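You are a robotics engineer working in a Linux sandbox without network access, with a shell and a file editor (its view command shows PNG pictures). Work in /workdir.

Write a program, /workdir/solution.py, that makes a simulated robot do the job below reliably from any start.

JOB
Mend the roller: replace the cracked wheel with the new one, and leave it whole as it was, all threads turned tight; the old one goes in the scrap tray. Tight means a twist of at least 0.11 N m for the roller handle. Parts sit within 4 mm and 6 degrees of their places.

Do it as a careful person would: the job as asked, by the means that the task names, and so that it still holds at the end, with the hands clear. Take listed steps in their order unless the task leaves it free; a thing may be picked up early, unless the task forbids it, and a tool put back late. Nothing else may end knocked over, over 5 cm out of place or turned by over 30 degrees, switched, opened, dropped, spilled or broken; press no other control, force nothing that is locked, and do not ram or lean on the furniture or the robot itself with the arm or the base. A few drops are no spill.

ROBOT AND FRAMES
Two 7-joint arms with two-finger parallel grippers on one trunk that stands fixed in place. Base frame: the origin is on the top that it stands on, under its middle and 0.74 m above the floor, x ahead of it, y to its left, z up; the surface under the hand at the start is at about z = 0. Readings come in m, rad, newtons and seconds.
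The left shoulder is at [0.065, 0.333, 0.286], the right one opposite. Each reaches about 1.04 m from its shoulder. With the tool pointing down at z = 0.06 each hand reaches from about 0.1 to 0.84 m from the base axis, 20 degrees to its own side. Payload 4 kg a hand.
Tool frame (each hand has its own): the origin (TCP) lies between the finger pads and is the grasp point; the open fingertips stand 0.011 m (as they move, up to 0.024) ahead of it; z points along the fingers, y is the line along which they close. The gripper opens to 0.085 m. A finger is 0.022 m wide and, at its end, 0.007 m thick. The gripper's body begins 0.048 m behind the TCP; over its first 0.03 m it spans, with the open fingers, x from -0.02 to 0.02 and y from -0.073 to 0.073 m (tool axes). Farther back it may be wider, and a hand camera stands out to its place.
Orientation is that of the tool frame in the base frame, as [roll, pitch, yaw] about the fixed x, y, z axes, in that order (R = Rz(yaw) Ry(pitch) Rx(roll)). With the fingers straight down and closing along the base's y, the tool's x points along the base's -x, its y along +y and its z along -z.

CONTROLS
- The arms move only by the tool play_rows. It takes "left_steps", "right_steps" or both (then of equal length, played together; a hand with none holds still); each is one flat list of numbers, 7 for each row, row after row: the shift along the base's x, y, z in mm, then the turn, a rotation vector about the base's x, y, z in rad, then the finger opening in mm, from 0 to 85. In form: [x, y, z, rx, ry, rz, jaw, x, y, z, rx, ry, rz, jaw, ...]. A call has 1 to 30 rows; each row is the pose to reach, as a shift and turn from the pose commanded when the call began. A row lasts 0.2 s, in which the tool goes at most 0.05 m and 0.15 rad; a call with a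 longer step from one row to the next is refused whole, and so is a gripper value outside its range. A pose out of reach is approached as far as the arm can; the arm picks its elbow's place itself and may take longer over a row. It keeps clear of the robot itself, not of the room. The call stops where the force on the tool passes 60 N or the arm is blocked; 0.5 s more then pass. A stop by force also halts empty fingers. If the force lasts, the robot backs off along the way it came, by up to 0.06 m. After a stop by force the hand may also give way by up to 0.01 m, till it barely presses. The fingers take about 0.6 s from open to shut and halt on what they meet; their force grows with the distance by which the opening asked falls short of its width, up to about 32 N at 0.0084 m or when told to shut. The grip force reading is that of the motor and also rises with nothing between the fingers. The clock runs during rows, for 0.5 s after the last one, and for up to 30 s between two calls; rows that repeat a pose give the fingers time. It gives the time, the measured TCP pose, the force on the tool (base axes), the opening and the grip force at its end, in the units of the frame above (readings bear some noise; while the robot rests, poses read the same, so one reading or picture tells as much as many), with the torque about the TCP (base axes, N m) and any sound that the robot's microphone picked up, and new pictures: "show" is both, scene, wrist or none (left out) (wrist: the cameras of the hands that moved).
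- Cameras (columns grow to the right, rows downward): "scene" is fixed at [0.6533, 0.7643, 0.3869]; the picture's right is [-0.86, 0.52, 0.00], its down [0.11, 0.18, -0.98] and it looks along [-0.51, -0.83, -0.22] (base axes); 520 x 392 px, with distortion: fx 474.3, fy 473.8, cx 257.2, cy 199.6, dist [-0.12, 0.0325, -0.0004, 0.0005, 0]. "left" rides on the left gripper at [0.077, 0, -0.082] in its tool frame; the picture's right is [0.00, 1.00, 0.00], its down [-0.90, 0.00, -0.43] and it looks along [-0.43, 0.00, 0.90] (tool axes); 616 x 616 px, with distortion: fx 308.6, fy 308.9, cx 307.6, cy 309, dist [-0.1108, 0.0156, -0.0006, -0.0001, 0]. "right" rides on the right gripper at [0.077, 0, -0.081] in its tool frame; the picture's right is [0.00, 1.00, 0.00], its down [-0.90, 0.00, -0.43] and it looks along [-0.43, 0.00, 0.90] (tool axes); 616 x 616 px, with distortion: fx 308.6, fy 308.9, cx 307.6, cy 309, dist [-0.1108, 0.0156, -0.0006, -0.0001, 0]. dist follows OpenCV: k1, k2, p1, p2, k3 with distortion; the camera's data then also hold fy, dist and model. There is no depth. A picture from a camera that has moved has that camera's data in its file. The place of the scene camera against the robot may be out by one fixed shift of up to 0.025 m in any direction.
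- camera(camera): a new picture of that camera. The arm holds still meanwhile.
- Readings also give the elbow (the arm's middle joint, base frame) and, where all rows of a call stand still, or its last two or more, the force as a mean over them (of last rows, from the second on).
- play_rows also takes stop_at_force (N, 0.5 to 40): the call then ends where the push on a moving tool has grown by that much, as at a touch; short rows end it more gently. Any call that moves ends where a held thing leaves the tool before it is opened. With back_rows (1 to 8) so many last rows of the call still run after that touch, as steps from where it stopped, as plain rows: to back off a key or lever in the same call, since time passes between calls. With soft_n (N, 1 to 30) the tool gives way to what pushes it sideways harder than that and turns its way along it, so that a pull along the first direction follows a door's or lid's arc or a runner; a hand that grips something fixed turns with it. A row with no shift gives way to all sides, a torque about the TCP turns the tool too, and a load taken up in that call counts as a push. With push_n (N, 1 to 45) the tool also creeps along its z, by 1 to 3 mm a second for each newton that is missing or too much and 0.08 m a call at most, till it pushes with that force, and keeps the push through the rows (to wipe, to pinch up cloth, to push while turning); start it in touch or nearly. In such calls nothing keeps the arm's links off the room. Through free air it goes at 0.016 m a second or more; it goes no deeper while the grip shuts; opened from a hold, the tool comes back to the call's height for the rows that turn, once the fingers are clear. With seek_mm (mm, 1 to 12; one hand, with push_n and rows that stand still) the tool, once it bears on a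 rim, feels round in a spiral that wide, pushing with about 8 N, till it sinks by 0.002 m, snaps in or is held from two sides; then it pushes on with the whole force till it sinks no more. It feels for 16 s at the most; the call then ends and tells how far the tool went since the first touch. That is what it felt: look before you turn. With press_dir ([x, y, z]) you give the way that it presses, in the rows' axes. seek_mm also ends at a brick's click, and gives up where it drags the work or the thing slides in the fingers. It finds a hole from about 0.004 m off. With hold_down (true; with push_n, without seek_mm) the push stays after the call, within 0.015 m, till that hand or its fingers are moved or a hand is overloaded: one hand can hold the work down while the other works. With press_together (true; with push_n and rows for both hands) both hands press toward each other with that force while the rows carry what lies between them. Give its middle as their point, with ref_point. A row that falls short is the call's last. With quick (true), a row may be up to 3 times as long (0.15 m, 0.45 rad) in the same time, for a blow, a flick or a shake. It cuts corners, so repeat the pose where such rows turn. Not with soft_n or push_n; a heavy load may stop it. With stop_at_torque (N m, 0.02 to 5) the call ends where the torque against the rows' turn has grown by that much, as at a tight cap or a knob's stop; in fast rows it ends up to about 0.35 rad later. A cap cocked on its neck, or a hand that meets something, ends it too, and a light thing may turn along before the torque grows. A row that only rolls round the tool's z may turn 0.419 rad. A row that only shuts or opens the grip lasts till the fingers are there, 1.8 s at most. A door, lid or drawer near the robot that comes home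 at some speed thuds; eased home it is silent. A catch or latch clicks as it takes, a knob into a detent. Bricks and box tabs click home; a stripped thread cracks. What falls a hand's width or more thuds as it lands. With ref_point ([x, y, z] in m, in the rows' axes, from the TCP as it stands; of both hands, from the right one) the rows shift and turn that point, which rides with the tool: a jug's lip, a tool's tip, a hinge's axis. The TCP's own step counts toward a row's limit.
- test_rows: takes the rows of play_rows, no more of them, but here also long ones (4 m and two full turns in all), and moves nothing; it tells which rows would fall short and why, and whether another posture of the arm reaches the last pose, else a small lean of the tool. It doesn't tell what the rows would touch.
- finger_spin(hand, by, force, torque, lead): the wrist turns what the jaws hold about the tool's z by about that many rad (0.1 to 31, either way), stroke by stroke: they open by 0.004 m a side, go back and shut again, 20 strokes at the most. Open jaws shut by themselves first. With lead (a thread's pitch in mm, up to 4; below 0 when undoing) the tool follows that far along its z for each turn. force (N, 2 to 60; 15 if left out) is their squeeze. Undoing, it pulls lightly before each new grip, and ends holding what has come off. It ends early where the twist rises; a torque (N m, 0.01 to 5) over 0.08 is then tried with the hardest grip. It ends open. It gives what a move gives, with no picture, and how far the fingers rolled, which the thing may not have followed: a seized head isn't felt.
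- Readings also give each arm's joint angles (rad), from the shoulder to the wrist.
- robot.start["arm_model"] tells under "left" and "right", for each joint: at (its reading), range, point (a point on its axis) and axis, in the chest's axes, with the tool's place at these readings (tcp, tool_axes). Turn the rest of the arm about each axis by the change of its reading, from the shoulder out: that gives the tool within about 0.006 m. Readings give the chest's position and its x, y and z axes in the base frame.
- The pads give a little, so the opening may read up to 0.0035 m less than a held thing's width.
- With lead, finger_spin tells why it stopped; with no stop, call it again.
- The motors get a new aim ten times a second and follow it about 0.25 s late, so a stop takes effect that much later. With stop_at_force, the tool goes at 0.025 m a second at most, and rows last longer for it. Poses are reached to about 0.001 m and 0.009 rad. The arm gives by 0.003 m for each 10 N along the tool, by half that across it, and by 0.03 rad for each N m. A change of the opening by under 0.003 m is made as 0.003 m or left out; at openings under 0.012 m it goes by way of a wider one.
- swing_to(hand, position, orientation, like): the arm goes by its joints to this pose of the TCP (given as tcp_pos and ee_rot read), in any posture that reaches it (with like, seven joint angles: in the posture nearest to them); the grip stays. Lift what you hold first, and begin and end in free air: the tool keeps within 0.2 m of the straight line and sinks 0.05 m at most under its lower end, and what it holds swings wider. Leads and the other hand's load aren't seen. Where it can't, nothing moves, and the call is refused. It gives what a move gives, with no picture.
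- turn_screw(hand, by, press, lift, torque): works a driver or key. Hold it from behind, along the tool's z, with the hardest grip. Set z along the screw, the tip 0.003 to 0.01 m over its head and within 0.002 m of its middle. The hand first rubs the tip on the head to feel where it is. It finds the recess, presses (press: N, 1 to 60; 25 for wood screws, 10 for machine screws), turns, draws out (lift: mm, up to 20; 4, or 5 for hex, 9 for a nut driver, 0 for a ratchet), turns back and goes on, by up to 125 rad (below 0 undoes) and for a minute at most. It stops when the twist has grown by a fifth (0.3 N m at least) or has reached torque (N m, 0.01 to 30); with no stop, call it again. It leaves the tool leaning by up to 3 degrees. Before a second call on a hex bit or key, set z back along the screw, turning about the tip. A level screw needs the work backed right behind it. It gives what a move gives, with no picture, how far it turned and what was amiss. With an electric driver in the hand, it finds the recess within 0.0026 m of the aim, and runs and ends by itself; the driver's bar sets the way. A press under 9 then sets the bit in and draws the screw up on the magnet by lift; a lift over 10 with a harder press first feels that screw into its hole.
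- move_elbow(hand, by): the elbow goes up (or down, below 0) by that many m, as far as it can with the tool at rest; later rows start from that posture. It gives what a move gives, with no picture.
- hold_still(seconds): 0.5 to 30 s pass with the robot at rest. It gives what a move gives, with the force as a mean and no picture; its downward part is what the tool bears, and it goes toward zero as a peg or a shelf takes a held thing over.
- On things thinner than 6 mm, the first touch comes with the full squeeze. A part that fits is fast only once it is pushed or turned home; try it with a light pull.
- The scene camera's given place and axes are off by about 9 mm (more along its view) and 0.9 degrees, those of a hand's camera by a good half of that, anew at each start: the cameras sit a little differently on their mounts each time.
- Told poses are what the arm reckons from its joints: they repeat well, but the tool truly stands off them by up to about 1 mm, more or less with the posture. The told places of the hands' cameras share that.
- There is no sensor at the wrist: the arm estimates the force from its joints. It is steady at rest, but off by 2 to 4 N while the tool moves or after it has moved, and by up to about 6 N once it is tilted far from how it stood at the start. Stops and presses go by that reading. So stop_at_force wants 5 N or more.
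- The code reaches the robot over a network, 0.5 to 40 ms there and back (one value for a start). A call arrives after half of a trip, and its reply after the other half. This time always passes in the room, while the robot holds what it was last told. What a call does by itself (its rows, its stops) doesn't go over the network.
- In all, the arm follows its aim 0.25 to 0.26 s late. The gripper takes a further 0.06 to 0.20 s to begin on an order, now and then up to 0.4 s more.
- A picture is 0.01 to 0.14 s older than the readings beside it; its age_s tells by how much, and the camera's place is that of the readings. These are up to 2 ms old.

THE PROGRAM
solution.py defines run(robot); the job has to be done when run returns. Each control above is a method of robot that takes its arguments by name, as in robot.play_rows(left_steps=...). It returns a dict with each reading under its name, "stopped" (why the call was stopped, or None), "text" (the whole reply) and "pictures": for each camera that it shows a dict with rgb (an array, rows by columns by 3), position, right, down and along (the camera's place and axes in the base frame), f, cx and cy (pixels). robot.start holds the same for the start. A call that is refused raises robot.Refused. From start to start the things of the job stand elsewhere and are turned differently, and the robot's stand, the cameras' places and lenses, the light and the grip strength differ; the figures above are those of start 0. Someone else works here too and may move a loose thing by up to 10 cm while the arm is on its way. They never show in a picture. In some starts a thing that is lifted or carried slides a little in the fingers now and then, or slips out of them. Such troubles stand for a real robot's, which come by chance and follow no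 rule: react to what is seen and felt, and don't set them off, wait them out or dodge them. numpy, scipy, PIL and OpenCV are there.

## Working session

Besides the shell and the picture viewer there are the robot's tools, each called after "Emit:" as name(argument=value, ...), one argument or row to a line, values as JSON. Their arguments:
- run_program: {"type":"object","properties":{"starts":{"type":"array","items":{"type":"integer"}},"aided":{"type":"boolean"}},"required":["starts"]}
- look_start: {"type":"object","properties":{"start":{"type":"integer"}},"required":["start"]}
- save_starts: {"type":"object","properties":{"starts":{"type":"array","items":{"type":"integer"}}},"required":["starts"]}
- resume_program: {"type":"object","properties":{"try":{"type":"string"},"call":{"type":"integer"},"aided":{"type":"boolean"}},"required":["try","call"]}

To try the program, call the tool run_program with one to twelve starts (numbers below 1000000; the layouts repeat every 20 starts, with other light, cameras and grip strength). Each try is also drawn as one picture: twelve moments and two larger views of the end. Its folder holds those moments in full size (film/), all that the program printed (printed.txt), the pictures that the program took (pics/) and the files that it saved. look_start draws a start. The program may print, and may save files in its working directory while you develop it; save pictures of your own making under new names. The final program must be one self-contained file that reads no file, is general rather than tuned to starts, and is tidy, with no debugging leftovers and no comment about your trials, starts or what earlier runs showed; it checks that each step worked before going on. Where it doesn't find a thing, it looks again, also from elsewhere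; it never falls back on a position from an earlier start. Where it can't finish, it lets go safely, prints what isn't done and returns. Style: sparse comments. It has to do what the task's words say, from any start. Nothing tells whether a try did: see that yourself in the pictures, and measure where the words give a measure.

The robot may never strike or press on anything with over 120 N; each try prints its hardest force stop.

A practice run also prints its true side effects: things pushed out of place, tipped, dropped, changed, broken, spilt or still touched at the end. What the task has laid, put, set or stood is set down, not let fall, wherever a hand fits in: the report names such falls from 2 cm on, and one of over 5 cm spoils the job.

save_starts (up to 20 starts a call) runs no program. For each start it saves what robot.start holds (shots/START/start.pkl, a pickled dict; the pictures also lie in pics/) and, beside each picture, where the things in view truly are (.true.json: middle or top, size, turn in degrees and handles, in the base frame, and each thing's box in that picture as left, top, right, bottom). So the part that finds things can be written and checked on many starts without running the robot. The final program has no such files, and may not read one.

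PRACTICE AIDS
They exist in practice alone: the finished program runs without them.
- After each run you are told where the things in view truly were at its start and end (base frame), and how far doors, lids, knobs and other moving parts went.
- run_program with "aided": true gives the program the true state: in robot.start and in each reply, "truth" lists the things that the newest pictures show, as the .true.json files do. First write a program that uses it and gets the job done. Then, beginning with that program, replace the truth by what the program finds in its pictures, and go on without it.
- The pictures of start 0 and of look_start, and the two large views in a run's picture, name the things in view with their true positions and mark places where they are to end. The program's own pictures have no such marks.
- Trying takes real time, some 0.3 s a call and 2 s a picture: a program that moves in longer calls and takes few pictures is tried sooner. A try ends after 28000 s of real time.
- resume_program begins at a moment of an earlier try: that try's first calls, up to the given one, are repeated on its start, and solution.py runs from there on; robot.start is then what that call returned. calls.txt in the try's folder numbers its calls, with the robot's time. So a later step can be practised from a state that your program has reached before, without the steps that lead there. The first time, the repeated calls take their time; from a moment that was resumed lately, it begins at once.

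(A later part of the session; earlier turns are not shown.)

View /workdir/tmp/scenes9.png

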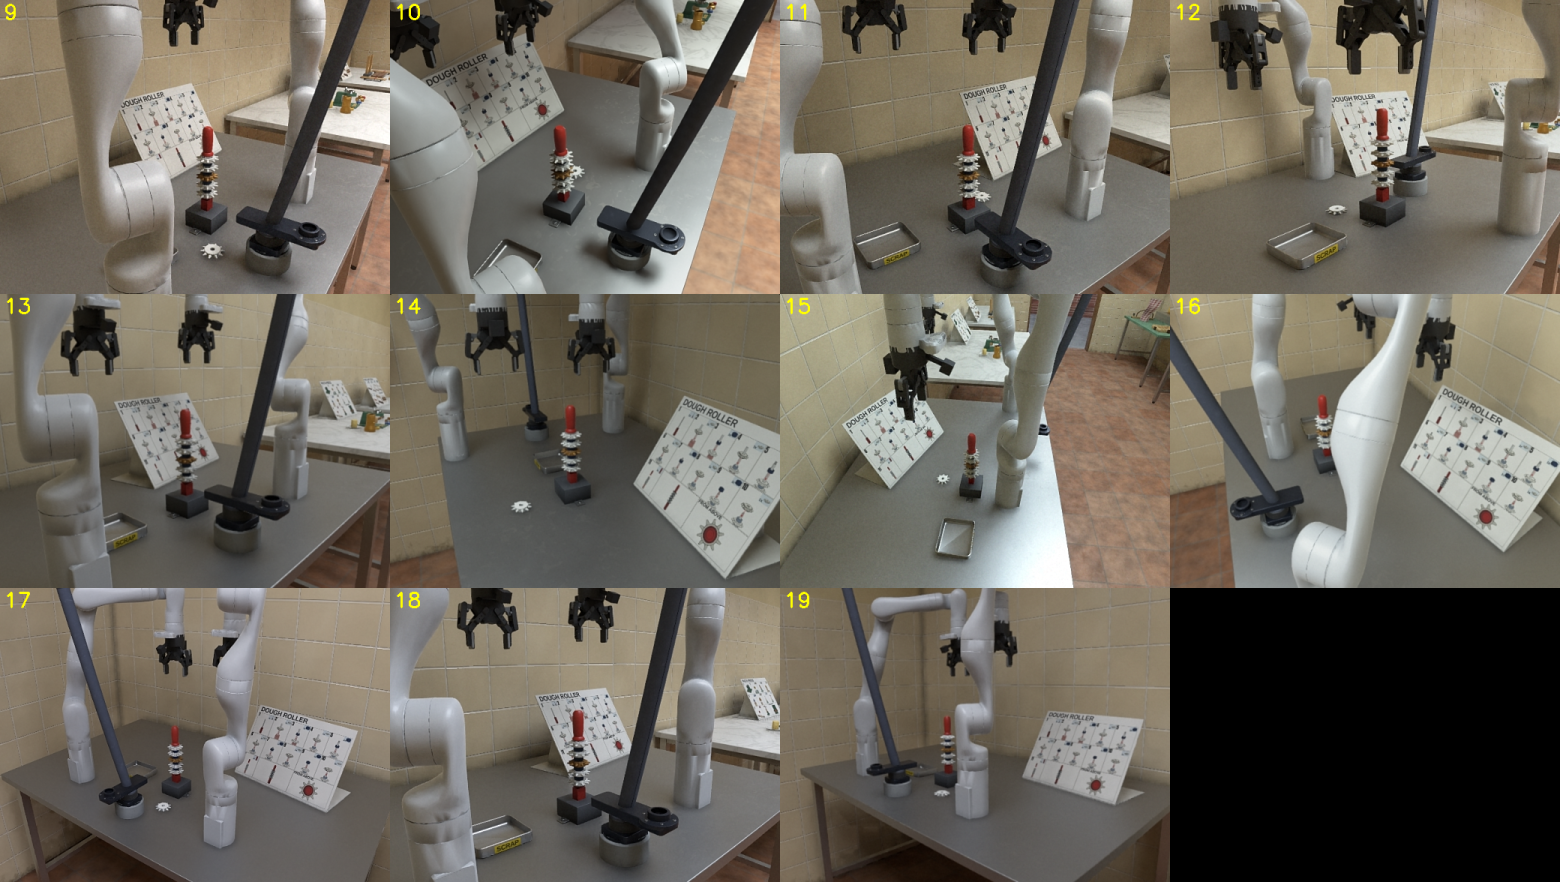

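View /workdir/tmp/wr.png

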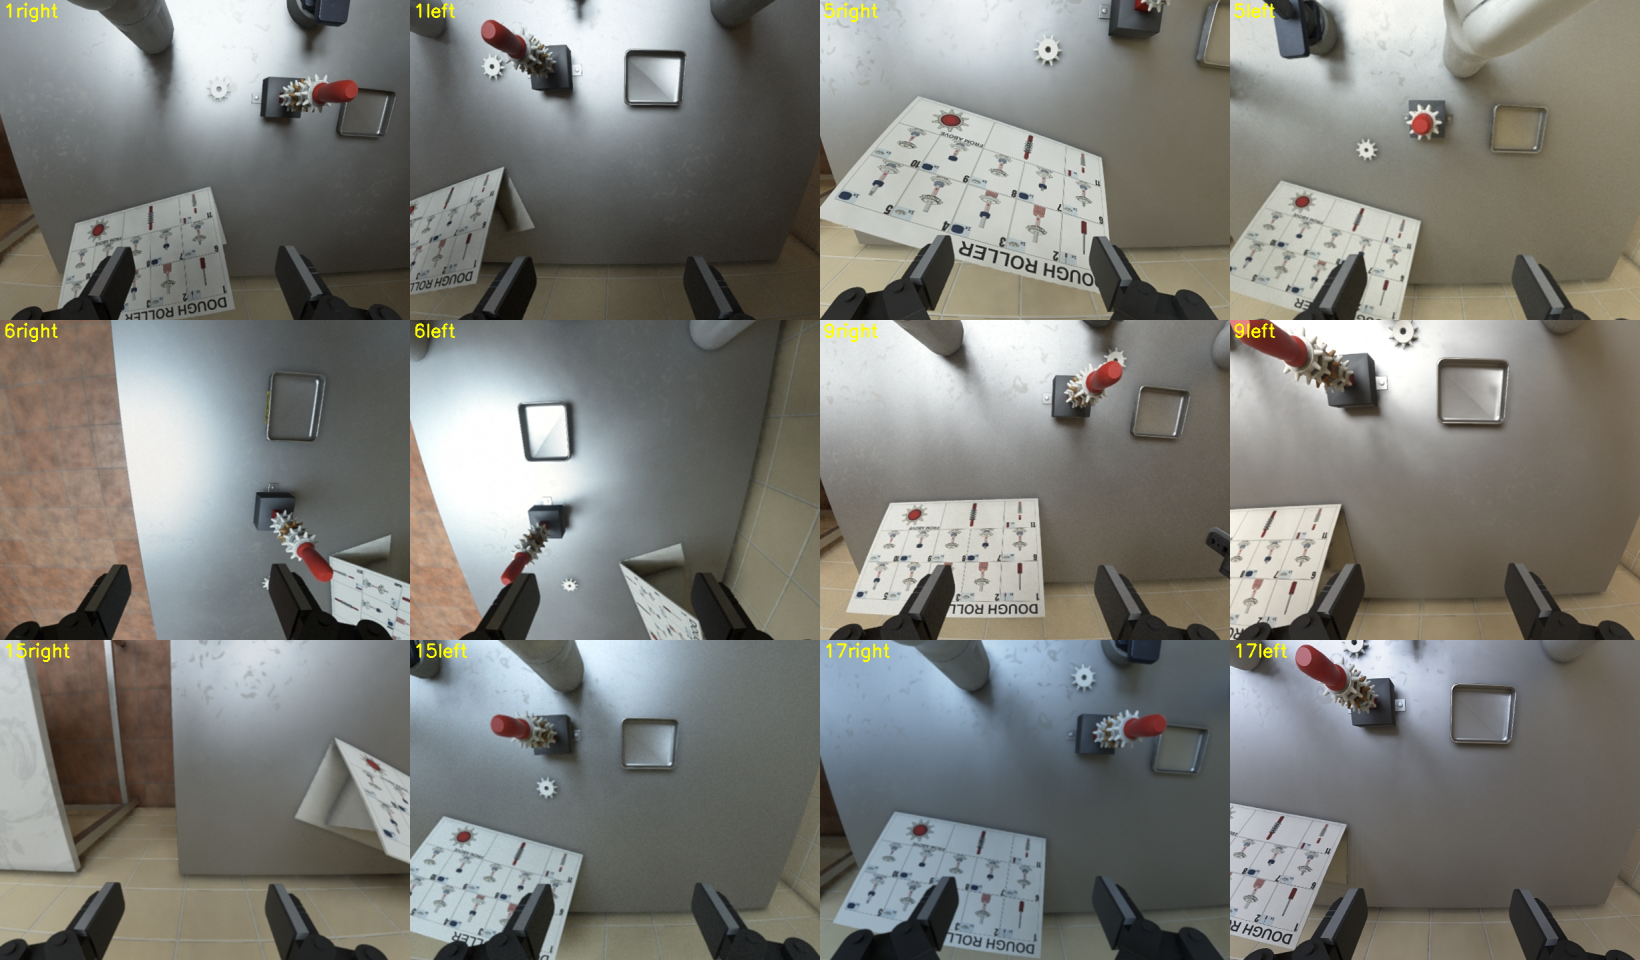

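```bash
cd /workdir && mkdir -p dev && cat > dev/lib0.py <<'EOF'
import numpy as np, cv2, pickle
from scipy.spatial.transform import Rotation as Rot

def tool_rot(az, tilt):
    a = np.array([np.cos(az), np.sin(az), 0.0]); up = np.array([0, 0, 1.0])
    z = np.sin(tilt) * a - np.cos(tilt) * up
    x = np.cos(tilt) * a + np.sin(tilt) * up
    return np.column_stack([x, np.cross(z, x), z])

class Hand:
    def __init__(s, robot, side):
        s.robot, s.side = robot, side
        s.take(robot.start); s.jaw = s.opening * 1000 if s.opening < 0.084 else 85
    def take(s, r):
        s.r = r
        s.p = np.array(r[s.side + '_tcp_pos']); s.R = Rot.from_euler('xyz', r[s.side + '_ee_rot']).as_matrix()
        s.opening = r[s.side + '_opening']; s.q = np.array(r[s.side + '_joint angles'])
        s.f = np.array(r[s.side + '_ft_force']); s.t = np.array(r[s.side + '_torque'])
        return r
    def rows(s, p, R, jaw, step=0.04, turn=0.14):
        d = np.array(p) - s.p; w = Rot.from_matrix(R @ s.R.T).as_rotvec()
        n = int(max(1, np.ceil(np.linalg.norm(d) / step), np.ceil(np.linalg.norm(w) / turn)))
        return [list(d * 1000 * k / n) + list(w * k / n) + [jaw] for k in range(1, n + 1)]
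    def go(s, p=None, R=None, jaw=None, step=0.04, turn=0.14, hold=0, **kw):
        p = s.p if p is None else p; R = s.R if R is None else R
        if jaw is not None: s.jaw = jaw
        while True:
            rows = s.rows(p, R, s.jaw, step, turn); rows += [rows[-1]] * hold
            r = s.take(s.robot.play_rows(**{s.side + '_steps': [float(v) for row in rows[:30] for v in row]}, **kw))
            if len(rows) <= 30 or r['stopped']: break
        s.log('go')
        return r
    def log(s, tag):
        print('%s %s t=%.1f p=%s open=%.1f gf=%.1f f=%s t=%s q=%s %s' % (tag, s.side, s.r['time'], np.round(s.p * 1000, 1), s.opening * 1000, s.r[s.side + '_gripper_force'], s.f, s.t, np.round(s.q, 2), s.r['stopped'] or ''))
    def look(s):
        return s.robot.camera(camera=s.side)

def thing(r, name, k=0):
    return [t for t in r['truth'] if t['name'] == name and 'centre' in t][k]
EOF
cat > dev/e1.py <<'EOF'
def run(robot):
    print(robot.start.keys()); print(robot.start['truth'])
    L = Hand(robot, 'left'); R = Hand(robot, 'right')
    ax = np.array([0.198, -0.05, 0]); D = np.radians
    L.go(L.p + [0, 0.15, 0.0])
    r = R.go([0.42, -0.33, 0.30], tool_rot(D(180), D(-25)), show='wrist'); print(r['text'])
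    R.go([0.42, -0.25, 0.28], tool_rot(D(180), D(-25)), show='wrist')
    R.go([0.40, -0.10, 0.30], tool_rot(D(180), D(20)))
    R.go([0.24, -0.167, 0.06], tool_rot(D(180), D(43)), show='both')
    R.go([0.36, -0.05, 0.15], tool_rot(D(180), D(43)), show='both')
    r = R.go([0.27, -0.05, 0.13], tool_rot(D(180), D(70)), show='both'); print(r['text'])
    R.go([0.33, -0.05, 0.30], tool_rot(D(180), D(43)))
    R.go([0.198, -0.05, 0.30], tool_rot(D(180), D(43)), show='both')
    r = R.go([0.198, -0.05, 0.30], tool_rot(D(180), D(0)), show='both')
    R.go([0.198, -0.05, 0.245], show='both')
    r = R.take(robot.finger_spin(hand='right', by=-6.3, force=20, lead=-1.5)); print(r['text'])
    print(R.look()['truth'])
    r = R.take(robot.finger_spin(hand='right', by=-6.3, force=20, lead=-1.5)); print(r['text'])
    print(R.look()['truth'])
EOF
cat dev/lib0.py dev/e1.py > solution.py
```

```text
(no output)
```

Emit:
run_program(
  starts=[3],
  aided=true,
)

```text
start 3: the program ran to its end; ended at 103 s after 15 calls; force stops 0; side effects: none; picture: runs/002_start3/film.png
truly, at the start (base frame, m): wheel middle [0.198, -0.05, 0.09], turned -90.0 degrees; spacer middle [0.198, -0.05, 0.102], turned -90.0 degrees; wheel middle [0.198, -0.05, 0.114], turned -90.0 degrees; spacer middle [0.198, -0.05, 0.126], turned -90.0 degrees; wheel middle [0.24, -0.167, 0.006], turned 152.0 degrees; spacer middle [0.198, -0.05, 0.149], turned -90.0 degrees; wheel middle [0.198, -0.05, 0.161], turned -90.0 degrees; spacer middle [0.198, -0.05, 0.173], turned -90.0 degrees; wheel middle [0.198, -0.05, 0.185], turned -90.0 degrees; roller handle middle [0.198, -0.05, 0.229], turned -90.0 degrees; cracked wheel middle [0.198, -0.05, 0.138], turned -90.0 degrees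; scrap tray top [0.218, 0.17, 0.004], turned -90.0 degrees; dough roller axle middle [0.198, -0.05, 0.107], turned -90.0 degrees; scrap tray middle [0.218, 0.17, 0.013], turned -90.0 degrees; leaflet middle [0.542, -0.335, 0.133], turned -99.0 degrees
truly, at the end (base frame, m): wheel middle [0.198, -0.05, 0.09], turned -89.0 degrees; spacer middle [0.198, -0.05, 0.102], turned -89.0 degrees; wheel middle [0.198, -0.05, 0.114], turned -89.0 degrees; spacer middle [0.198, -0.05, 0.126], turned -89.0 degrees; wheel middle [0.24, -0.167, 0.006], turned 152.0 degrees; spacer middle [0.198, -0.05, 0.149], turned -89.0 degrees; wheel middle [0.198, -0.05, 0.161], turned -89.0 degrees; spacer middle [0.198, -0.05, 0.173], turned -89.0 degrees; wheel middle [0.198, -0.05, 0.185], turned -89.0 degrees; roller handle middle [0.198, -0.05, 0.232], turned -90.0 degrees; cracked wheel middle [0.198, -0.05, 0.138], turned -89.0 degrees; scrap tray top [0.218, 0.17, 0.004], turned -90.0 degrees; dough roller axle middle [0.198, -0.05, 0.107], turned -89.0 degrees; scrap tray middle [0.218, 0.17, 0.013], turned -90.0 degrees
r_force: 0.0
left_joint angles: [0.108, 0.033, -0.211, 1.646, 0.005, 1.463, 2.822]
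left_elbow: [0.073, 0.3341, 0.7059]
right_tcp_pos: [0.1989, -0.0515, 0.2484]
right_ee_rot: [3.129, 0.009, -3.129]
right_ft_force: [-0.2, 0.9, 0.2]
right_mean force: [-0.22, 0.89, 0.15]
right_torque: [-0.38, 0.08, -0.24]
right_opening: 0.0389
right_gripper_force: 0.1
right_joint angles: [-0.009, 0.321, -1.384, 1.963, 0.356, 1.127, 1.635]
right_elbow: [0.187, -0.342, 0.687]
chest position: [0.0, -0.0001, 0.2856]
chest axes: [[1.0, 0.0, 0.0], [0.0, 1.0, 0.0], [0.0, 0.0, 1.0]]
fingers rolled: -6.301
strokes: 4
[{'name': 'wheel', 'centre': [0.198, -0.05, 0.09], 'size': [0.056, 0.054, 0.012], 'yaw': -89.0, 'tilt': 0, 'foot_top_z': [0.084, 0.096]}, {'name': 'spacer', 'centre': [0.198, -0.05, 0.102], 'size': [0.024, 0.023, 0.012], 'yaw': -89.0, 'tilt': 0, 'foot_top_z': [0.096, 0.108]}, {'name': 'wheel', 'centre': [0.198, -0.05, 0.114], 'size': [0.056, 0.054, 0.012], 'yaw': -89.0, 'tilt': 0, 'foot_top_z': [0.108, 0.12]}, {'name': 'spacer', 'centre': [0.198, -0.05, 0.126], 'size': [0.024, 0.023, 0.012], 'yaw': -89.0, 'tilt': 0, 'foot_top_z': [0.12, 0.132]}, {'name': 'wheel', 'centre': [0.24, -0.167, 0.006], 'size': [0.056, 0.054, 0.012], 'yaw': 152.0, 'tilt': 0, 'foot_top_z': [0.0, 0.012]}, {'name': 'spacer', 'centre': [0.198, -0.05, 0.149], 'size': [0.024, 0.023, 0.012], 'yaw': -89.0, 'tilt': 0, 'foot_top_z': [0.143, 0.155]}, {'name': 'wheel', 'centre': [0.198, -0.05, 0.161], 'size': [0.056, 0.054, 0.012], 'yaw': -89.0, 'tilt': 0, 'foot_top_z': [0.155, 0.167]}, {'name': 'spacer', 'centre': [0.198, -0.05, 0.173], 'size': [0.024, 0.023, 0.012], 'yaw': -89.0, 'tilt': 0, 'foot_top_z': [0.167, 0.179]}, {'name': 'wheel', 'centre': [0.198, -0.05, 0.185], 'size': [0.056, 0.054, 0.012], 'yaw': -89.0, 'tilt': 0, 'foot_top_z': [0.179, 0.191]}, {'name': 'roller handle', 'centre': [0.198, -0.05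, 0.232], 'size': [0.03, 0.03, 0.07], 'yaw': -90.0, 'tilt': 0, 'foot_top_z': [0.197, 0.267]}, {'name': 'cracked wheel', 'centre': [0.198, -0.05, 0.138], 'size': [0.056, 0.054, 0.012], 'yaw': -89.0, 'tilt': 0, 'foot_top_z': [0.132, 0.144]}, {'name': 'scrap tray', 'top': [0.218, 0.17, 0.004], 'size': [0.12, 0.1], 'yaw': -90.0}, {'name': 'dough roller axle', 'centre': [0.198, -0.05, 0.107], 'size': [0.03, 0.03, 0.201], 'yaw': -89.0, 'tilt': 0, 'foot_top_z': [0.006, 0.207]}, {'name': 'scrap tray', 'centre': [0.218, 0.17, 0.013], 'size': [0.13, 0.11, 0.025], 'yaw': -90.0, 'tilt': 0, 'foot_top_z': [0.0, 0.025]}]
```

```bash
cd /workdir && ls -R runs/002_start3 | head -70; cat runs/002_start3/calls.txt | cut -c1-200; grep -v "^\[{" runs/002_start3/printed.txt | cut -c1-400 | grep -v "^left\|^chest"
```

```text
runs/002_start3:
calls.txt
film
film.png
pics
printed.txt
solution.py

runs/002_start3/film:
00_0s.png
01_7s.png
02_9s.png
03_10s.png
04_12s.png
05_15s.png
06_15s.png
07_17s.png
08_18s.png
09_62s.png
10_103s.png
11_103s.png

runs/002_start3/pics:
000_left.json
000_left.png
000_right.json
000_right.png
000_scene.json
000_scene.png
002_right.json
002_right.png
003_right.json
003_right.png
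006_right.json
006_right.png
006_scene.json
006_scene.png
007_right.json
007_right.png
007_scene.json
007_scene.png
008_right.json
008_right.png
008_scene.json
008_scene.png
010_right.json
010_right.png
010_scene.json
010_scene.png
011_right.json
011_right.png
011_scene.json
011_scene.png
012_right.json
012_right.png
012_scene.json
012_scene.png
015_right.json
015_right.png
018_right.json
018_right.png
1 1.5 s play_rows
2 3.2 s play_rows
3 4.3 s play_rows
4 6.5 s play_rows
5 8.8 s play_rows
6 10.3 s play_rows
7 11.7 s play_rows
8 13.4 s play_rows
9 14.9 s play_rows
10 16.6 s play_rows
11 17.6 s play_rows
12 61.6 s finger_spin
13 61.6 s camera
14 102.8 s finger_spin
15 102.8 s camera
dict_keys(['stopped', 'text', 'time', 'left_tcp_pos', 'left_ee_rot', 'left_ft_force', 'left_torque', 'left_opening', 'left_gripper_force', 'left_joint angles', 'left_elbow', 'right_tcp_pos', 'right_ee_rot', 'right_ft_force', 'right_torque', 'right_opening', 'right_gripper_force', 'right_joint angles', 'right_elbow', 'chest position', 'chest axes', 'truth', 'pictures', 'arm_model'])
go left t=1.5 p=[367.2 228.5 362.7] open=85.1 gf=0.0 f=[ 0.4  1.  -0.2] t=[-0.04  0.04 -0.08] q=[ 0.11  0.03 -0.21  1.65  0.    1.46  2.82] 
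go right t=3.2 p=[ 419.2 -330.2  300. ] open=85.1 gf=0.1 f=[ 0.3  0.5 -1.1] t=[-0.35 -0.18 -0.03] q=[ 1.31 -0.38  0.96  2.13  0.59  0.88  2.51] 
time: 3.2
right_tcp_pos: [0.4192, -0.3302, 0.3]
right_ee_rot: [3.14, 0.435, 3.14]
right_ft_force: [0.3, 0.5, -1.1]
right_torque: [-0.35, -0.18, -0.03]
right_opening: 0.0851
right_gripper_force: 0.1
right_joint angles: [1.312, -0.38, 0.958, 2.135, 0.588, 0.878, 2.513]
right_elbow: [0.029, -0.4778, 0.6791]
right joints allow a turn about the tool's z of: [6.283, -1.396]
go right t=4.3 p=[ 420.1 -249.4  279.8] open=85.1 gf=0.0 f=[0.7 1.1 0.8] t=[-0.38  0.   -0.07] q=[ 1.39 -0.19  0.91  2.16  0.5   0.76  2.37] 
go right t=6.5 p=[ 400.6 -100.2  300.3] open=85.1 gf=0.0 f=[ 0.7  0.5 -1.7] t=[-0.13  0.   -0.26] q=[ 0.83  0.52  0.61  1.32 -0.37  1.73  2.92] 
go right t=8.8 p=[ 239.7 -167.4   59.9] open=85.1 gf=0.1 f=[-0.1  0.5  0.9] t=[-0.05 -0.11 -0.26] q=[ 0.26  0.82 -0.19  1.94 -0.18  1.09  2.84] 
go right t=10.3 p=[360.2 -50.5 150.5] open=85.1 gf=0.1 f=[-0.4  1.8 -0.6] t=[-0.26  0.02  0.03] q=[ 0.36  0.9  -0.28  1.28 -0.18  1.61  2.58] 
go right t=11.7 p=[269.8 -48.9 130.1] open=85.1 gf=0.1 f=[1.3 1.1 0.6] t=[ 0.01  0.09 -0.19] q=[ 0.33  1.13 -0.35  1.35 -0.32  1.74  2.61] 
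time: 11.7
right_tcp_pos: [0.2698, -0.0489, 0.1301]
right_ee_rot: [3.141, -1.22, 3.138]
right_ft_force: [1.3, 1.1, 0.6]
right_torque: [0.01, 0.09, -0.19]
right_opening: 0.0851
right_gripper_force: 0.1
right_joint angles: [0.326, 1.133, -0.346, 1.351, -0.319, 1.738, 2.606]
right_elbow: [0.422, -0.213, 0.466]
right joints allow a turn about the tool's z of: [6.109, -1.745]
go right t=13.4 p=[330.1 -49.7 299.5] open=85.1 gf=0.0 f=[-1.6  2.3  0.7] t=[-0.34 -0.2  -0.1 ] q=[ 0.36  0.68 -0.32  1.21 -0.26  1.88  2.47] 
go right t=14.9 p=[197.9 -50.8 300.4] open=85.1 gf=0.1 f=[ 0.4  1.7 -0.7] t=[-0.33  0.3  -0.21] q=[ 0.4   0.44 -0.4   1.63 -0.35  1.65  2.4 ] 
go right t=16.6 p=[198.4 -50.  298.8] open=85.1 gf=0.1 f=[-1.2  1.3 -0.1] t=[-0.52 -0.32 -0.27] q=[ 0.64  0.05 -0.49  1.84  0.03  1.26  2.  ] 
go right t=17.6 p=[198.  -49.9 245.5] open=85.1 gf=0.0 f=[0.5 1.6 0.4] t=[-0.41 -0.03  0.  ] q=[ 0.66  0.12 -0.5   1.96  0.06  1.08  1.96] 
time: 61.6
right_tcp_pos: [0.1982, -0.0516, 0.247]
right_ee_rot: [3.136, 0.004, 3.133]
right_ft_force: [-0.2, 1.5, -1.2]
right_mean force: [-0.22, 1.55, -1.17]
right_torque: [-0.3, -0.09, -0.07]
right_opening: 0.0389
right_gripper_force: 0.1
right_joint angles: [0.562, 0.11, -0.595, 1.972, 0.072, 1.073, 1.944]
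right_elbow: [0.099, -0.3129, 0.7039]
fingers rolled: -6.301
strokes: 4
time: 102.8
right_tcp_pos: [0.1989, -0.0515, 0.2484]
right_ee_rot: [3.129, 0.009, -3.129]
right_ft_force: [-0.2, 0.9, 0.2]
right_mean force: [-0.22, 0.89, 0.15]
right_torque: [-0.38, 0.08, -0.24]
right_opening: 0.0389
right_gripper_force: 0.1
right_joint angles: [-0.009, 0.321, -1.384, 1.963, 0.356, 1.127, 1.635]
right_elbow: [0.187, -0.342, 0.687]
fingers rolled: -6.301
strokes: 4
```

View /workdir/runs/002_start3/film.png

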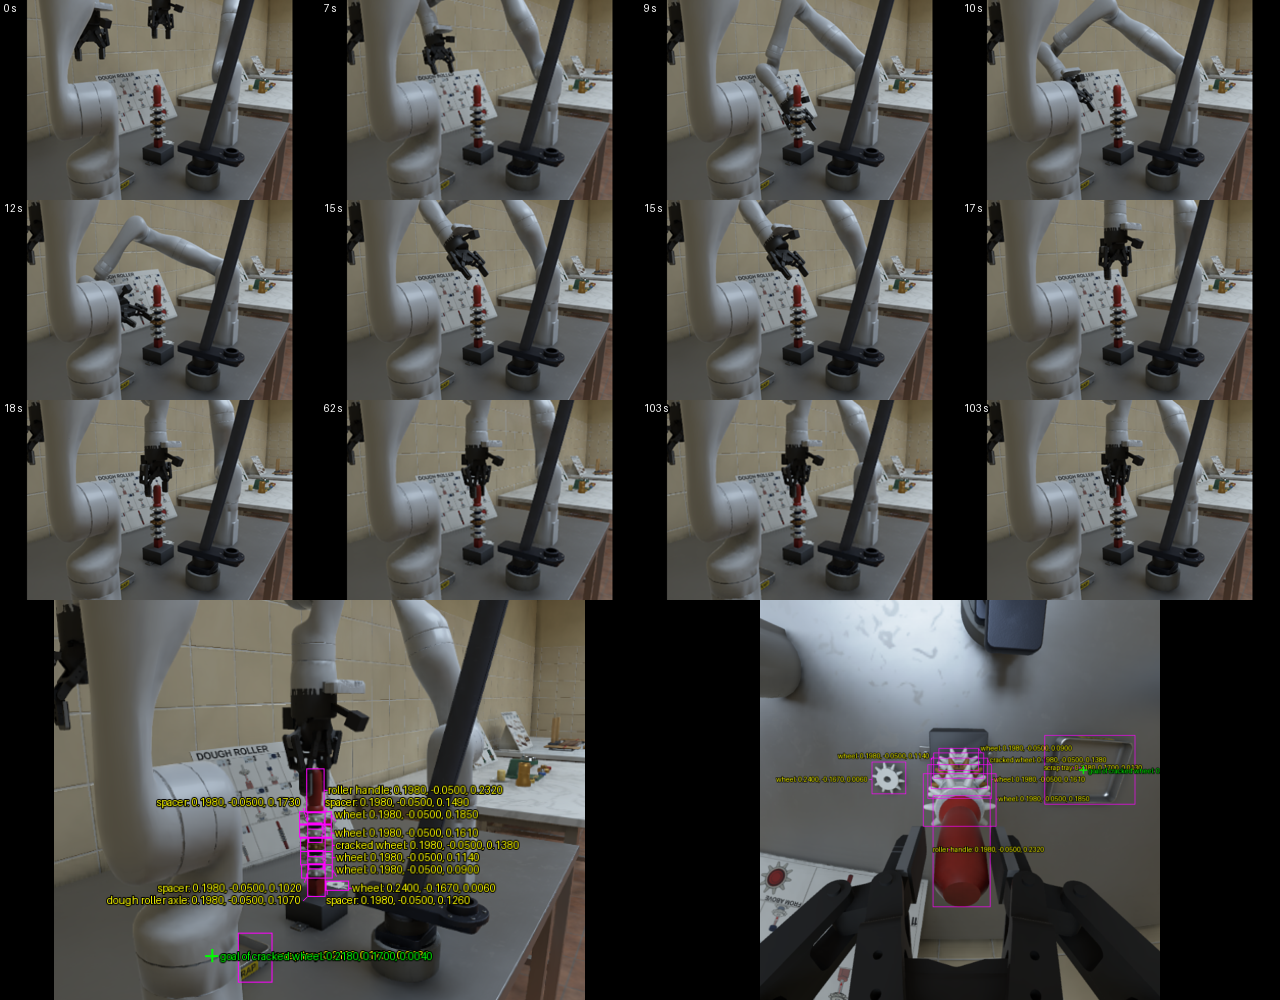

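```bash
cd /workdir && python3 -c "
import cv2,numpy as np
P='runs/002_start3/pics/'
ims=[cv2.imread(P+f'{k:03d}_right.png') for k in (6,7,8,10)]
cv2.imwrite('tmp/a.png',np.vstack([np.hstack(ims[:2]),np.hstack(ims[2:])]))
im=cv2.imread(P+'002_right.png')
cv2.imwrite('tmp/b.png',cv2.resize(im[::-1,::-1],None,fx=2,fy=2,interpolation=cv2.INTER_CUBIC)[300:])
"
```

```text
(no output)
```

View /workdir/tmp/a.png

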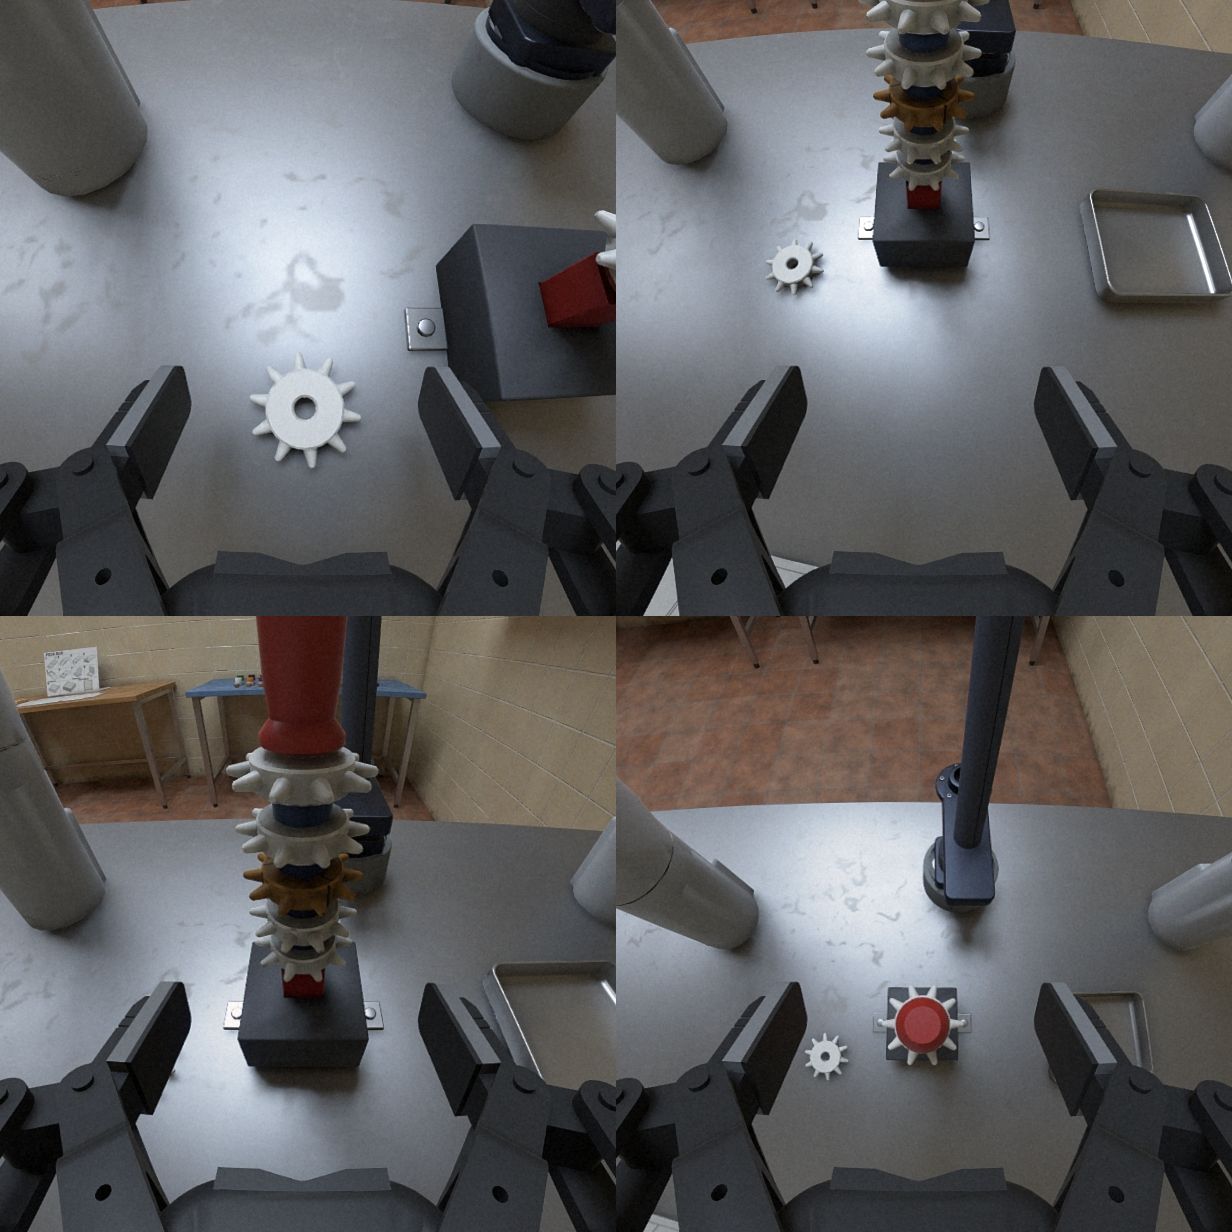

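View /workdir/tmp/b.png

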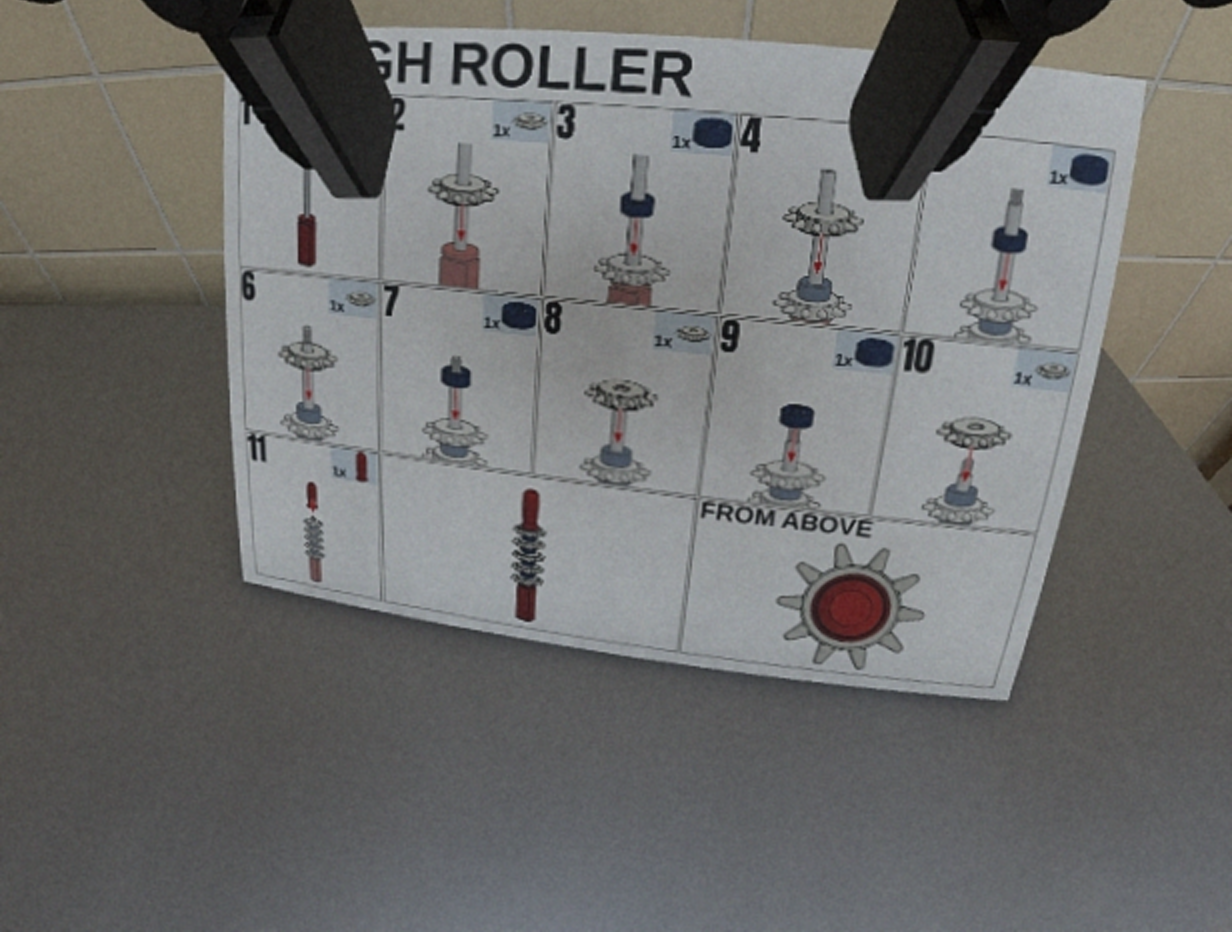

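```bash
cd /workdir && cat > dev/e2.py <<'EOF'
def tr(r, names=('roller handle','dough roller axle')):
    for t in r['truth']:
        if t['name'] in names and 'centre' in t: print('   T', t['name'], t['centre'], t['yaw'], t['tilt'])
def brief(r):
    print('   ', [l for l in r['text'].split('\n') if not l.startswith(('left', 'right', 'chest', 'time'))], r['stopped'])
def run(robot):
    R = Hand(robot, 'right'); D = np.radians
    V = tool_rot(D(180), 0)
    R.go([0.198, -0.05, 0.248], V, jaw=45)
    for k in range(4):
        r = R.take(robot.finger_spin(hand='right', by=-12.6, force=20, lead=-1.5)); R.log('spin'); brief(r)
        tr(R.look())
        if r['right_gripper_force'] > 3: break
        R.go([0.198, -0.05, R.p[2]], V, jaw=45)
    R.jaw = 0
    tr(R.go(R.p + [0, 0, 0.035], show='both'))
    tr(R.go([0.198, -0.05, 0.30], V, show='both'))
    R.go([0.33, -0.05, 0.30])
    tr(R.go([0.33, -0.05, 0.07], show='both'))
    R.go([0.33, -0.05, 0.04], stop_at_force=6, step=0.005)
    tr(R.go(jaw=60, hold=3, show='both'))
    R.go([0.33, -0.05, 0.26])
    R.go([0.198, -0.05, 0.26], jaw=70, show='both')
    R.go([0.198, -0.05, 0.23], show='both')
    R.go([0.24, -0.05, 0.19], tool_rot(D(180), D(60)), show='both')
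    R.go([0.198, -0.05, 0.24], tool_rot(D(180), D(43)), show='both')
    R.go([0.198, -0.05, 0.24], tool_rot(D(198), 0), show='both')
    R.go([0.198, -0.05, 0.200], show='both')
    tr(R.go(jaw=48, hold=3, show='both'), ['wheel'])
    tr(R.go([0.198, -0.05, 0.26], step=0.01, show='both'), ['wheel'])
EOF
cat dev/lib0.py dev/e2.py > solution.py
```

```text
(no output)
```

Emit:
resume_program(
  try="002_start3",
  call=15,
  aided=true,
)

```text
start 3: the program ran to its end; ended at 208 s after 21 calls; force stops 0; side effects: docker wheel5 is still touched; picture: runs/003_start3/film.png
truly, at the start (base frame, m): wheel middle [0.198, -0.05, 0.09], turned -90.0 degrees; spacer middle [0.198, -0.05, 0.102], turned -90.0 degrees; wheel middle [0.198, -0.05, 0.114], turned -90.0 degrees; spacer middle [0.198, -0.05, 0.126], turned -90.0 degrees; wheel middle [0.24, -0.167, 0.006], turned 152.0 degrees; spacer middle [0.198, -0.05, 0.149], turned -90.0 degrees; wheel middle [0.198, -0.05, 0.161], turned -90.0 degrees; spacer middle [0.198, -0.05, 0.173], turned -90.0 degrees; wheel middle [0.198, -0.05, 0.185], turned -90.0 degrees; roller handle middle [0.198, -0.05, 0.229], turned -90.0 degrees; cracked wheel middle [0.198, -0.05, 0.138], turned -90.0 degrees; scrap tray top [0.218, 0.17, 0.004], turned -90.0 degrees; dough roller axle middle [0.198, -0.05, 0.107], turned -90.0 degrees; scrap tray middle [0.218, 0.17, 0.013], turned -90.0 degrees; leaflet middle [0.542, -0.335, 0.133], turned -99.0 degrees
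truly, at the end (base frame, m): wheel middle [0.198, -0.05, 0.09], turned -88.0 degrees; spacer middle [0.198, -0.05, 0.102], turned -88.0 degrees; wheel middle [0.198, -0.05, 0.114], turned -88.0 degrees; spacer middle [0.198, -0.05, 0.126], turned -88.0 degrees; wheel middle [0.24, -0.167, 0.006], turned 152.0 degrees; spacer middle [0.198, -0.05, 0.149], turned -88.0 degrees; wheel middle [0.198, -0.05, 0.161], turned -88.0 degrees; spacer middle [0.198, -0.05, 0.173], turned -88.0 degrees; wheel middle [0.199, -0.049, 0.246], turned -89.0 degrees; roller handle middle [0.33, -0.05, 0.035], turned -83.0 degrees; cracked wheel middle [0.198, -0.05, 0.138], turned -88.0 degrees; scrap tray top [0.218, 0.17, 0.004], turned -90.0 degrees; dough roller axle middle [0.198, -0.05, 0.107], turned -88.0 degrees; scrap tray middle [0.218, 0.17, 0.013], turned -90.0 degrees

go right t=192.0 p=[329.4 -49.7  69.7] open=26.4 gf=24.6 f=[ 0.   0.5 -0.6] t=[-0.37 -0.19  0.05] q=[ 0.13  0.84 -1.05  2.    0.97  0.9   1.43] 
   T roller handle [0.329, -0.05, 0.053] -83.0 0
   T dough roller axle [0.198, -0.05, 0.107] -88.0 0
go right t=193.7 p=[330.8 -49.8  51.9] open=26.4 gf=24.4 f=[-1.1  1.7  0.7] t=[-0.47 -0.08 -0.07] q=[ 0.15  0.88 -1.02  2.01  1.02  0.88  1.39] stopped in row 6 (right hand): the force on the tool changed by as much as was asked; the commanded pose now lies on the row's line, as far along as the tool got
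go right t=195.4 p=[330.1 -50.2  51.8] open=59.7 gf=0.0 f=[-1.1  1.6  0.1] t=[-0.36 -0.13 -0.15] q=[ 0.15  0.88 -1.02  2.01  1.02  0.88  1.39] 
   T roller handle [0.33, -0.05, 0.035] -83.0 0
   T dough roller axle [0.198, -0.05, 0.107] -88.0 0
go right t=197.1 p=[330.2 -49.5 260. ] open=59.7 gf=0.1 f=[-0.3  1.4  0.3] t=[-0.28 -0.17 -0.26] q=[-0.07  0.61 -1.39  1.71  0.61  1.34  1.71] 
go right t=198.6 p=[197.8 -50.9 259.8] open=70.9 gf=0.0 f=[-0.4  2.3 -0.8] t=[-0.5  -0.19  0.04] q=[-0.04  0.42 -1.52  1.93  0.44  1.22  1.51] 
go right t=199.3 p=[198.2 -49.8 230.1] open=70.9 gf=0.1 f=[1.5 1.4 0.8] t=[-0.25  0.03  0.06] q=[ 0.04  0.45 -1.44  1.99  0.49  1.14  1.46] 
go right t=201.5 p=[240.6 -49.9 190.2] open=70.9 gf=0.0 f=[-0.4  1.2 -0.4] t=[-0.35 -0.17 -0.03] q=[-0.03  1.26 -1.29  1.52  0.22  1.58  1.88] 
go right t=202.6 p=[197.8 -49.6 240.3] open=70.9 gf=0.0 f=[-0.6  0.6 -0.1] t=[-0.12 -0.07 -0.39] q=[-0.05  0.97 -1.41  1.7   0.23  1.44  1.73] 
go right t=204.4 p=[198.1 -50.4 239.5] open=70.9 gf=0.0 f=[ 1.1  1.5 -0.9] t=[-0.49  0.19 -0.27] q=[ 0.01  0.52 -1.55  1.97  0.56  1.22  1.68] 
go right t=205.2 p=[197.6 -50.3 200.2] open=70.9 gf=0.0 f=[ 0.1  1.7 -0.1] t=[-0.45  0.04 -0.13] q=[ 0.09  0.56 -1.46  2.05  0.62  1.11  1.62] 
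go right t=206.7 p=[197.3 -50.3 200.1] open=54.5 gf=19.5 f=[0.  1.7 0.1] t=[-0.53  0.05 -0.12] q=[ 0.09  0.56 -1.46  2.05  0.63  1.11  1.62] 
   T wheel [0.198, -0.05, 0.09] -88.0 0
   T wheel [0.198, -0.05, 0.114] -88.0 0
   T wheel [0.24, -0.167, 0.006] 152.0 0
   T wheel [0.198, -0.05, 0.161] -88.0 0
   T wheel [0.198, -0.05, 0.185] -89.0 0
go right t=208.5 p=[198.6 -49.3 259.9] open=54.5 gf=18.9 f=[ 1.   2.  -0.6] t=[-0.59  0.21 -0.15] q=[-0.02  0.5  -1.59  1.92  0.53  1.28  1.72] 
   T wheel [0.198, -0.05, 0.09] -88.0 0
   T wheel [0.198, -0.05, 0.114] -88.0 0
   T wheel [0.24, -0.167, 0.006] 152.0 0
   T wheel [0.198, -0.05, 0.161] -88.0 0
   T wheel [0.199, -0.049, 0.246] -89.0 2
```

```bash
cd /workdir; ls runs; cat $(ls -d runs/* | tail -1)/printed.txt; ls $(ls -d runs/* | tail -1)/pics | grep right.png | tr '\n' ' '
```

```text
002_start3
003_start3
go right t=104.1 p=[198.  -50.  248.3] open=44.9 gf=0.1 f=[-1.1 -0.2  1.8] t=[-0.19  0.01 -0.24] q=[ 0.03  0.33 -1.36  1.95  0.36  1.15  1.61] 
spin right t=175.1 p=[198.8 -50.6 251. ] open=38.9 gf=0.0 f=[ 0.1  2.1 -0.6] t=[-0.59 -0.2  -0.03] q=[ 0.    0.35 -1.41  1.95  0.39  1.16  1.61] 
    ['fingers rolled: -12.601', 'strokes: 6'] None
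   T roller handle [0.198, -0.05, 0.234] -88.0 0
   T dough roller axle [0.198, -0.05, 0.107] -88.0 0
go right t=176.3 p=[198.5 -49.7 250.9] open=44.9 gf=0.0 f=[0.5 2.8 0.3] t=[-0.63 -0.15  0.02] q=[ 0.02  0.35 -1.4   1.94  0.38  1.17  1.59] 
spin right t=184.7 p=[198.2 -50.7 256.6] open=26.4 gf=24.6 f=[ 0.9  2.5 -1.9] t=[-0.5   0.13 -0.2 ] q=[ 0.16  0.97 -1.98  1.93  0.87  1.67  2.97] it has come off its thread and is still held
    ['fingers rolled: -2.094', 'strokes: 2', 'stopped: it has come off its thread and is still held'] it has come off its thread and is still held
   T roller handle [0.198, -0.051, 0.24] 31.0 0
   T dough roller axle [0.198, -0.05, 0.107] -88.0 0
go right t=185.4 p=[198.  -50.6 292.2] open=26.4 gf=25.2 f=[-0.8  1.7 -2.1] t=[-0.41 -0.13 -0.26] q=[ 0.16  0.92 -2.02  1.85  0.82  1.74  3.01] 
   T roller handle [0.198, -0.051, 0.276] 37.0 0
   T dough roller axle [0.198, -0.05, 0.107] -88.0 0
go right t=188.9 p=[198.3 -49.4 299.3] open=26.4 gf=24.6 f=[ 0.2  2.2 -2.1] t=[-0.49 -0.3  -0.19] q=[-0.1   0.38 -1.59  1.83  0.39  1.34  1.56] 
   T roller handle [0.198, -0.05, 0.283] -83.0 0
   T dough roller axle [0.198, -0.05, 0.107] -88.0 0
go right t=190.3 p=[330.1 -50.6 300.3] open=26.4 gf=24.8 f=[ 0.7  1.6 -2. ] t=[-0.58 -0.23 -0.14] q=[-0.08  0.57 -1.42  1.62  0.56  1.45  1.76] 
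go right t=192.0 p=[329.4 -49.7  69.7] open=26.4 gf=24.6 f=[ 0.   0.5 -0.6] t=[-0.37 -0.19  0.05] q=[ 0.13  0.84 -1.05  2.    0.97  0.9   1.43] 
   T roller handle [0.329, -0.05, 0.053] -83.0 0
   T dough roller axle [0.198, -0.05, 0.107] -88.0 0
go right t=193.7 p=[330.8 -49.8  51.9] open=26.4 gf=24.4 f=[-1.1  1.7  0.7] t=[-0.47 -0.08 -0.07] q=[ 0.15  0.88 -1.02  2.01  1.02  0.88  1.39] stopped in row 6 (right hand): the force on the tool changed by as much as was asked; the commanded pose now lies on the row's line, as far along as the tool got
go right t=195.4 p=[330.1 -50.2  51.8] open=59.7 gf=0.0 f=[-1.1  1.6  0.1] t=[-0.36 -0.13 -0.15] q=[ 0.15  0.88 -1.02  2.01  1.02  0.88  1.39] 
   T roller handle [0.33, -0.05, 0.035] -83.0 0
   T dough roller axle [0.198, -0.05, 0.107] -88.0 0
go right t=197.1 p=[330.2 -49.5 260. ] open=59.7 gf=0.1 f=[-0.3  1.4  0.3] t=[-0.28 -0.17 -0.26] q=[-0.07  0.61 -1.39  1.71  0.61  1.34  1.71] 
go right t=198.6 p=[197.8 -50.9 259.8] open=70.9 gf=0.0 f=[-0.4  2.3 -0.8] t=[-0.5  -0.19  0.04] q=[-0.04  0.42 -1.52  1.93  0.44  1.22  1.51] 
go right t=199.3 p=[198.2 -49.8 230.1] open=70.9 gf=0.1 f=[1.5 1.4 0.8] t=[-0.25  0.03  0.06] q=[ 0.04  0.45 -1.44  1.99  0.49  1.14  1.46] 
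go right t=201.5 p=[240.6 -49.9 190.2] open=70.9 gf=0.0 f=[-0.4  1.2 -0.4] t=[-0.35 -0.17 -0.03] q=[-0.03  1.26 -1.29  1.52  0.22  1.58  1.88] 
go right t=202.6 p=[197.8 -49.6 240.3] open=70.9 gf=0.0 f=[-0.6  0.6 -0.1] t=[-0.12 -0.07 -0.39] q=[-0.05  0.97 -1.41  1.7   0.23  1.44  1.73] 
go right t=204.4 p=[198.1 -50.4 239.5] open=70.9 gf=0.0 f=[ 1.1  1.5 -0.9] t=[-0.49  0.19 -0.27] q=[ 0.01  0.52 -1.55  1.97  0.56  1.22  1.68] 
go right t=205.2 p=[197.6 -50.3 200.2] open=70.9 gf=0.0 f=[ 0.1  1.7 -0.1] t=[-0.45  0.04 -0.13] q=[ 0.09  0.56 -1.46  2.05  0.62  1.11  1.62] 
go right t=206.7 p=[197.3 -50.3 200.1] open=54.5 gf=19.5 f=[0.  1.7 0.1] t=[-0.53  0.05 -0.12] q=[ 0.09  0.56 -1.46  2.05  0.63  1.11  1.62] 
   T wheel [0.198, -0.05, 0.09] -88.0 0
   T wheel [0.198, -0.05, 0.114] -88.0 0
   T wheel [0.24, -0.167, 0.006] 152.0 0
   T wheel [0.198, -0.05, 0.161] -88.0 0
   T wheel [0.198, -0.05, 0.185] -89.0 0
go right t=208.5 p=[198.6 -49.3 259.9] open=54.5 gf=18.9 f=[ 1.   2.  -0.6] t=[-0.59  0.21 -0.15] q=[-0.02  0.5  -1.59  1.92  0.53  1.28  1.72] 
   T wheel [0.198, -0.05, 0.09] -88.0 0
   T wheel [0.198, -0.05, 0.114] -88.0 0
   T wheel [0.24, -0.167, 0.006] 152.0 0
   T wheel [0.198, -0.05, 0.161] -88.0 0
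   T wheel [0.199, -0.049, 0.246] -89.0 2
021_right.png 025_right.png 029_right.png 030_right.png 031_right.png 033_right.png 035_right.png 037_right.png 038_right.png 039_right.png 040_right.png 041_right.png 042_right.png 043_right.png 044_right.png 
```

```bash
cd /workdir && cat > dev/mont.py <<'EOF'
import sys,cv2,numpy as np,glob
# usage: mont.py run cam cols scale x0 y0 x1 y1 ids...
run=glob.glob('runs/%s*'%sys.argv[1])[0]; cam=sys.argv[2]; cols=int(sys.argv[3]); sc=float(sys.argv[4]); x0,y0,x1,y1=map(int,sys.argv[5:9])
ims=[]
ids=sys.argv[9:] or [f.split('/')[-1][:3] for f in sorted(glob.glob(f'{run}/pics/*_{cam}.png'))]
for k in ids:
    im=cv2.imread(f'{run}/pics/{int(k):03d}_{cam}.png')[y0:y1,x0:x1]
    im=cv2.resize(im,None,fx=sc,fy=sc,interpolation=cv2.INTER_CUBIC if sc>1 else cv2.INTER_AREA)
    cv2.putText(im,str(k),(3,16),0,0.55,(0,255,255),2); ims.append(im)
while len(ims)%cols: ims.append(np.zeros_like(ims[0]))
cv2.imwrite('tmp/m.png',np.vstack([np.hstack(ims[i:i+cols]) for i in range(0,len(ims),cols)]))
EOF
python3 dev/mont.py 003 right 4 1.1 140 200 480 580 29 30 35 37 38 39 40 41 42 43 44 33
```

```text
(no output)
```

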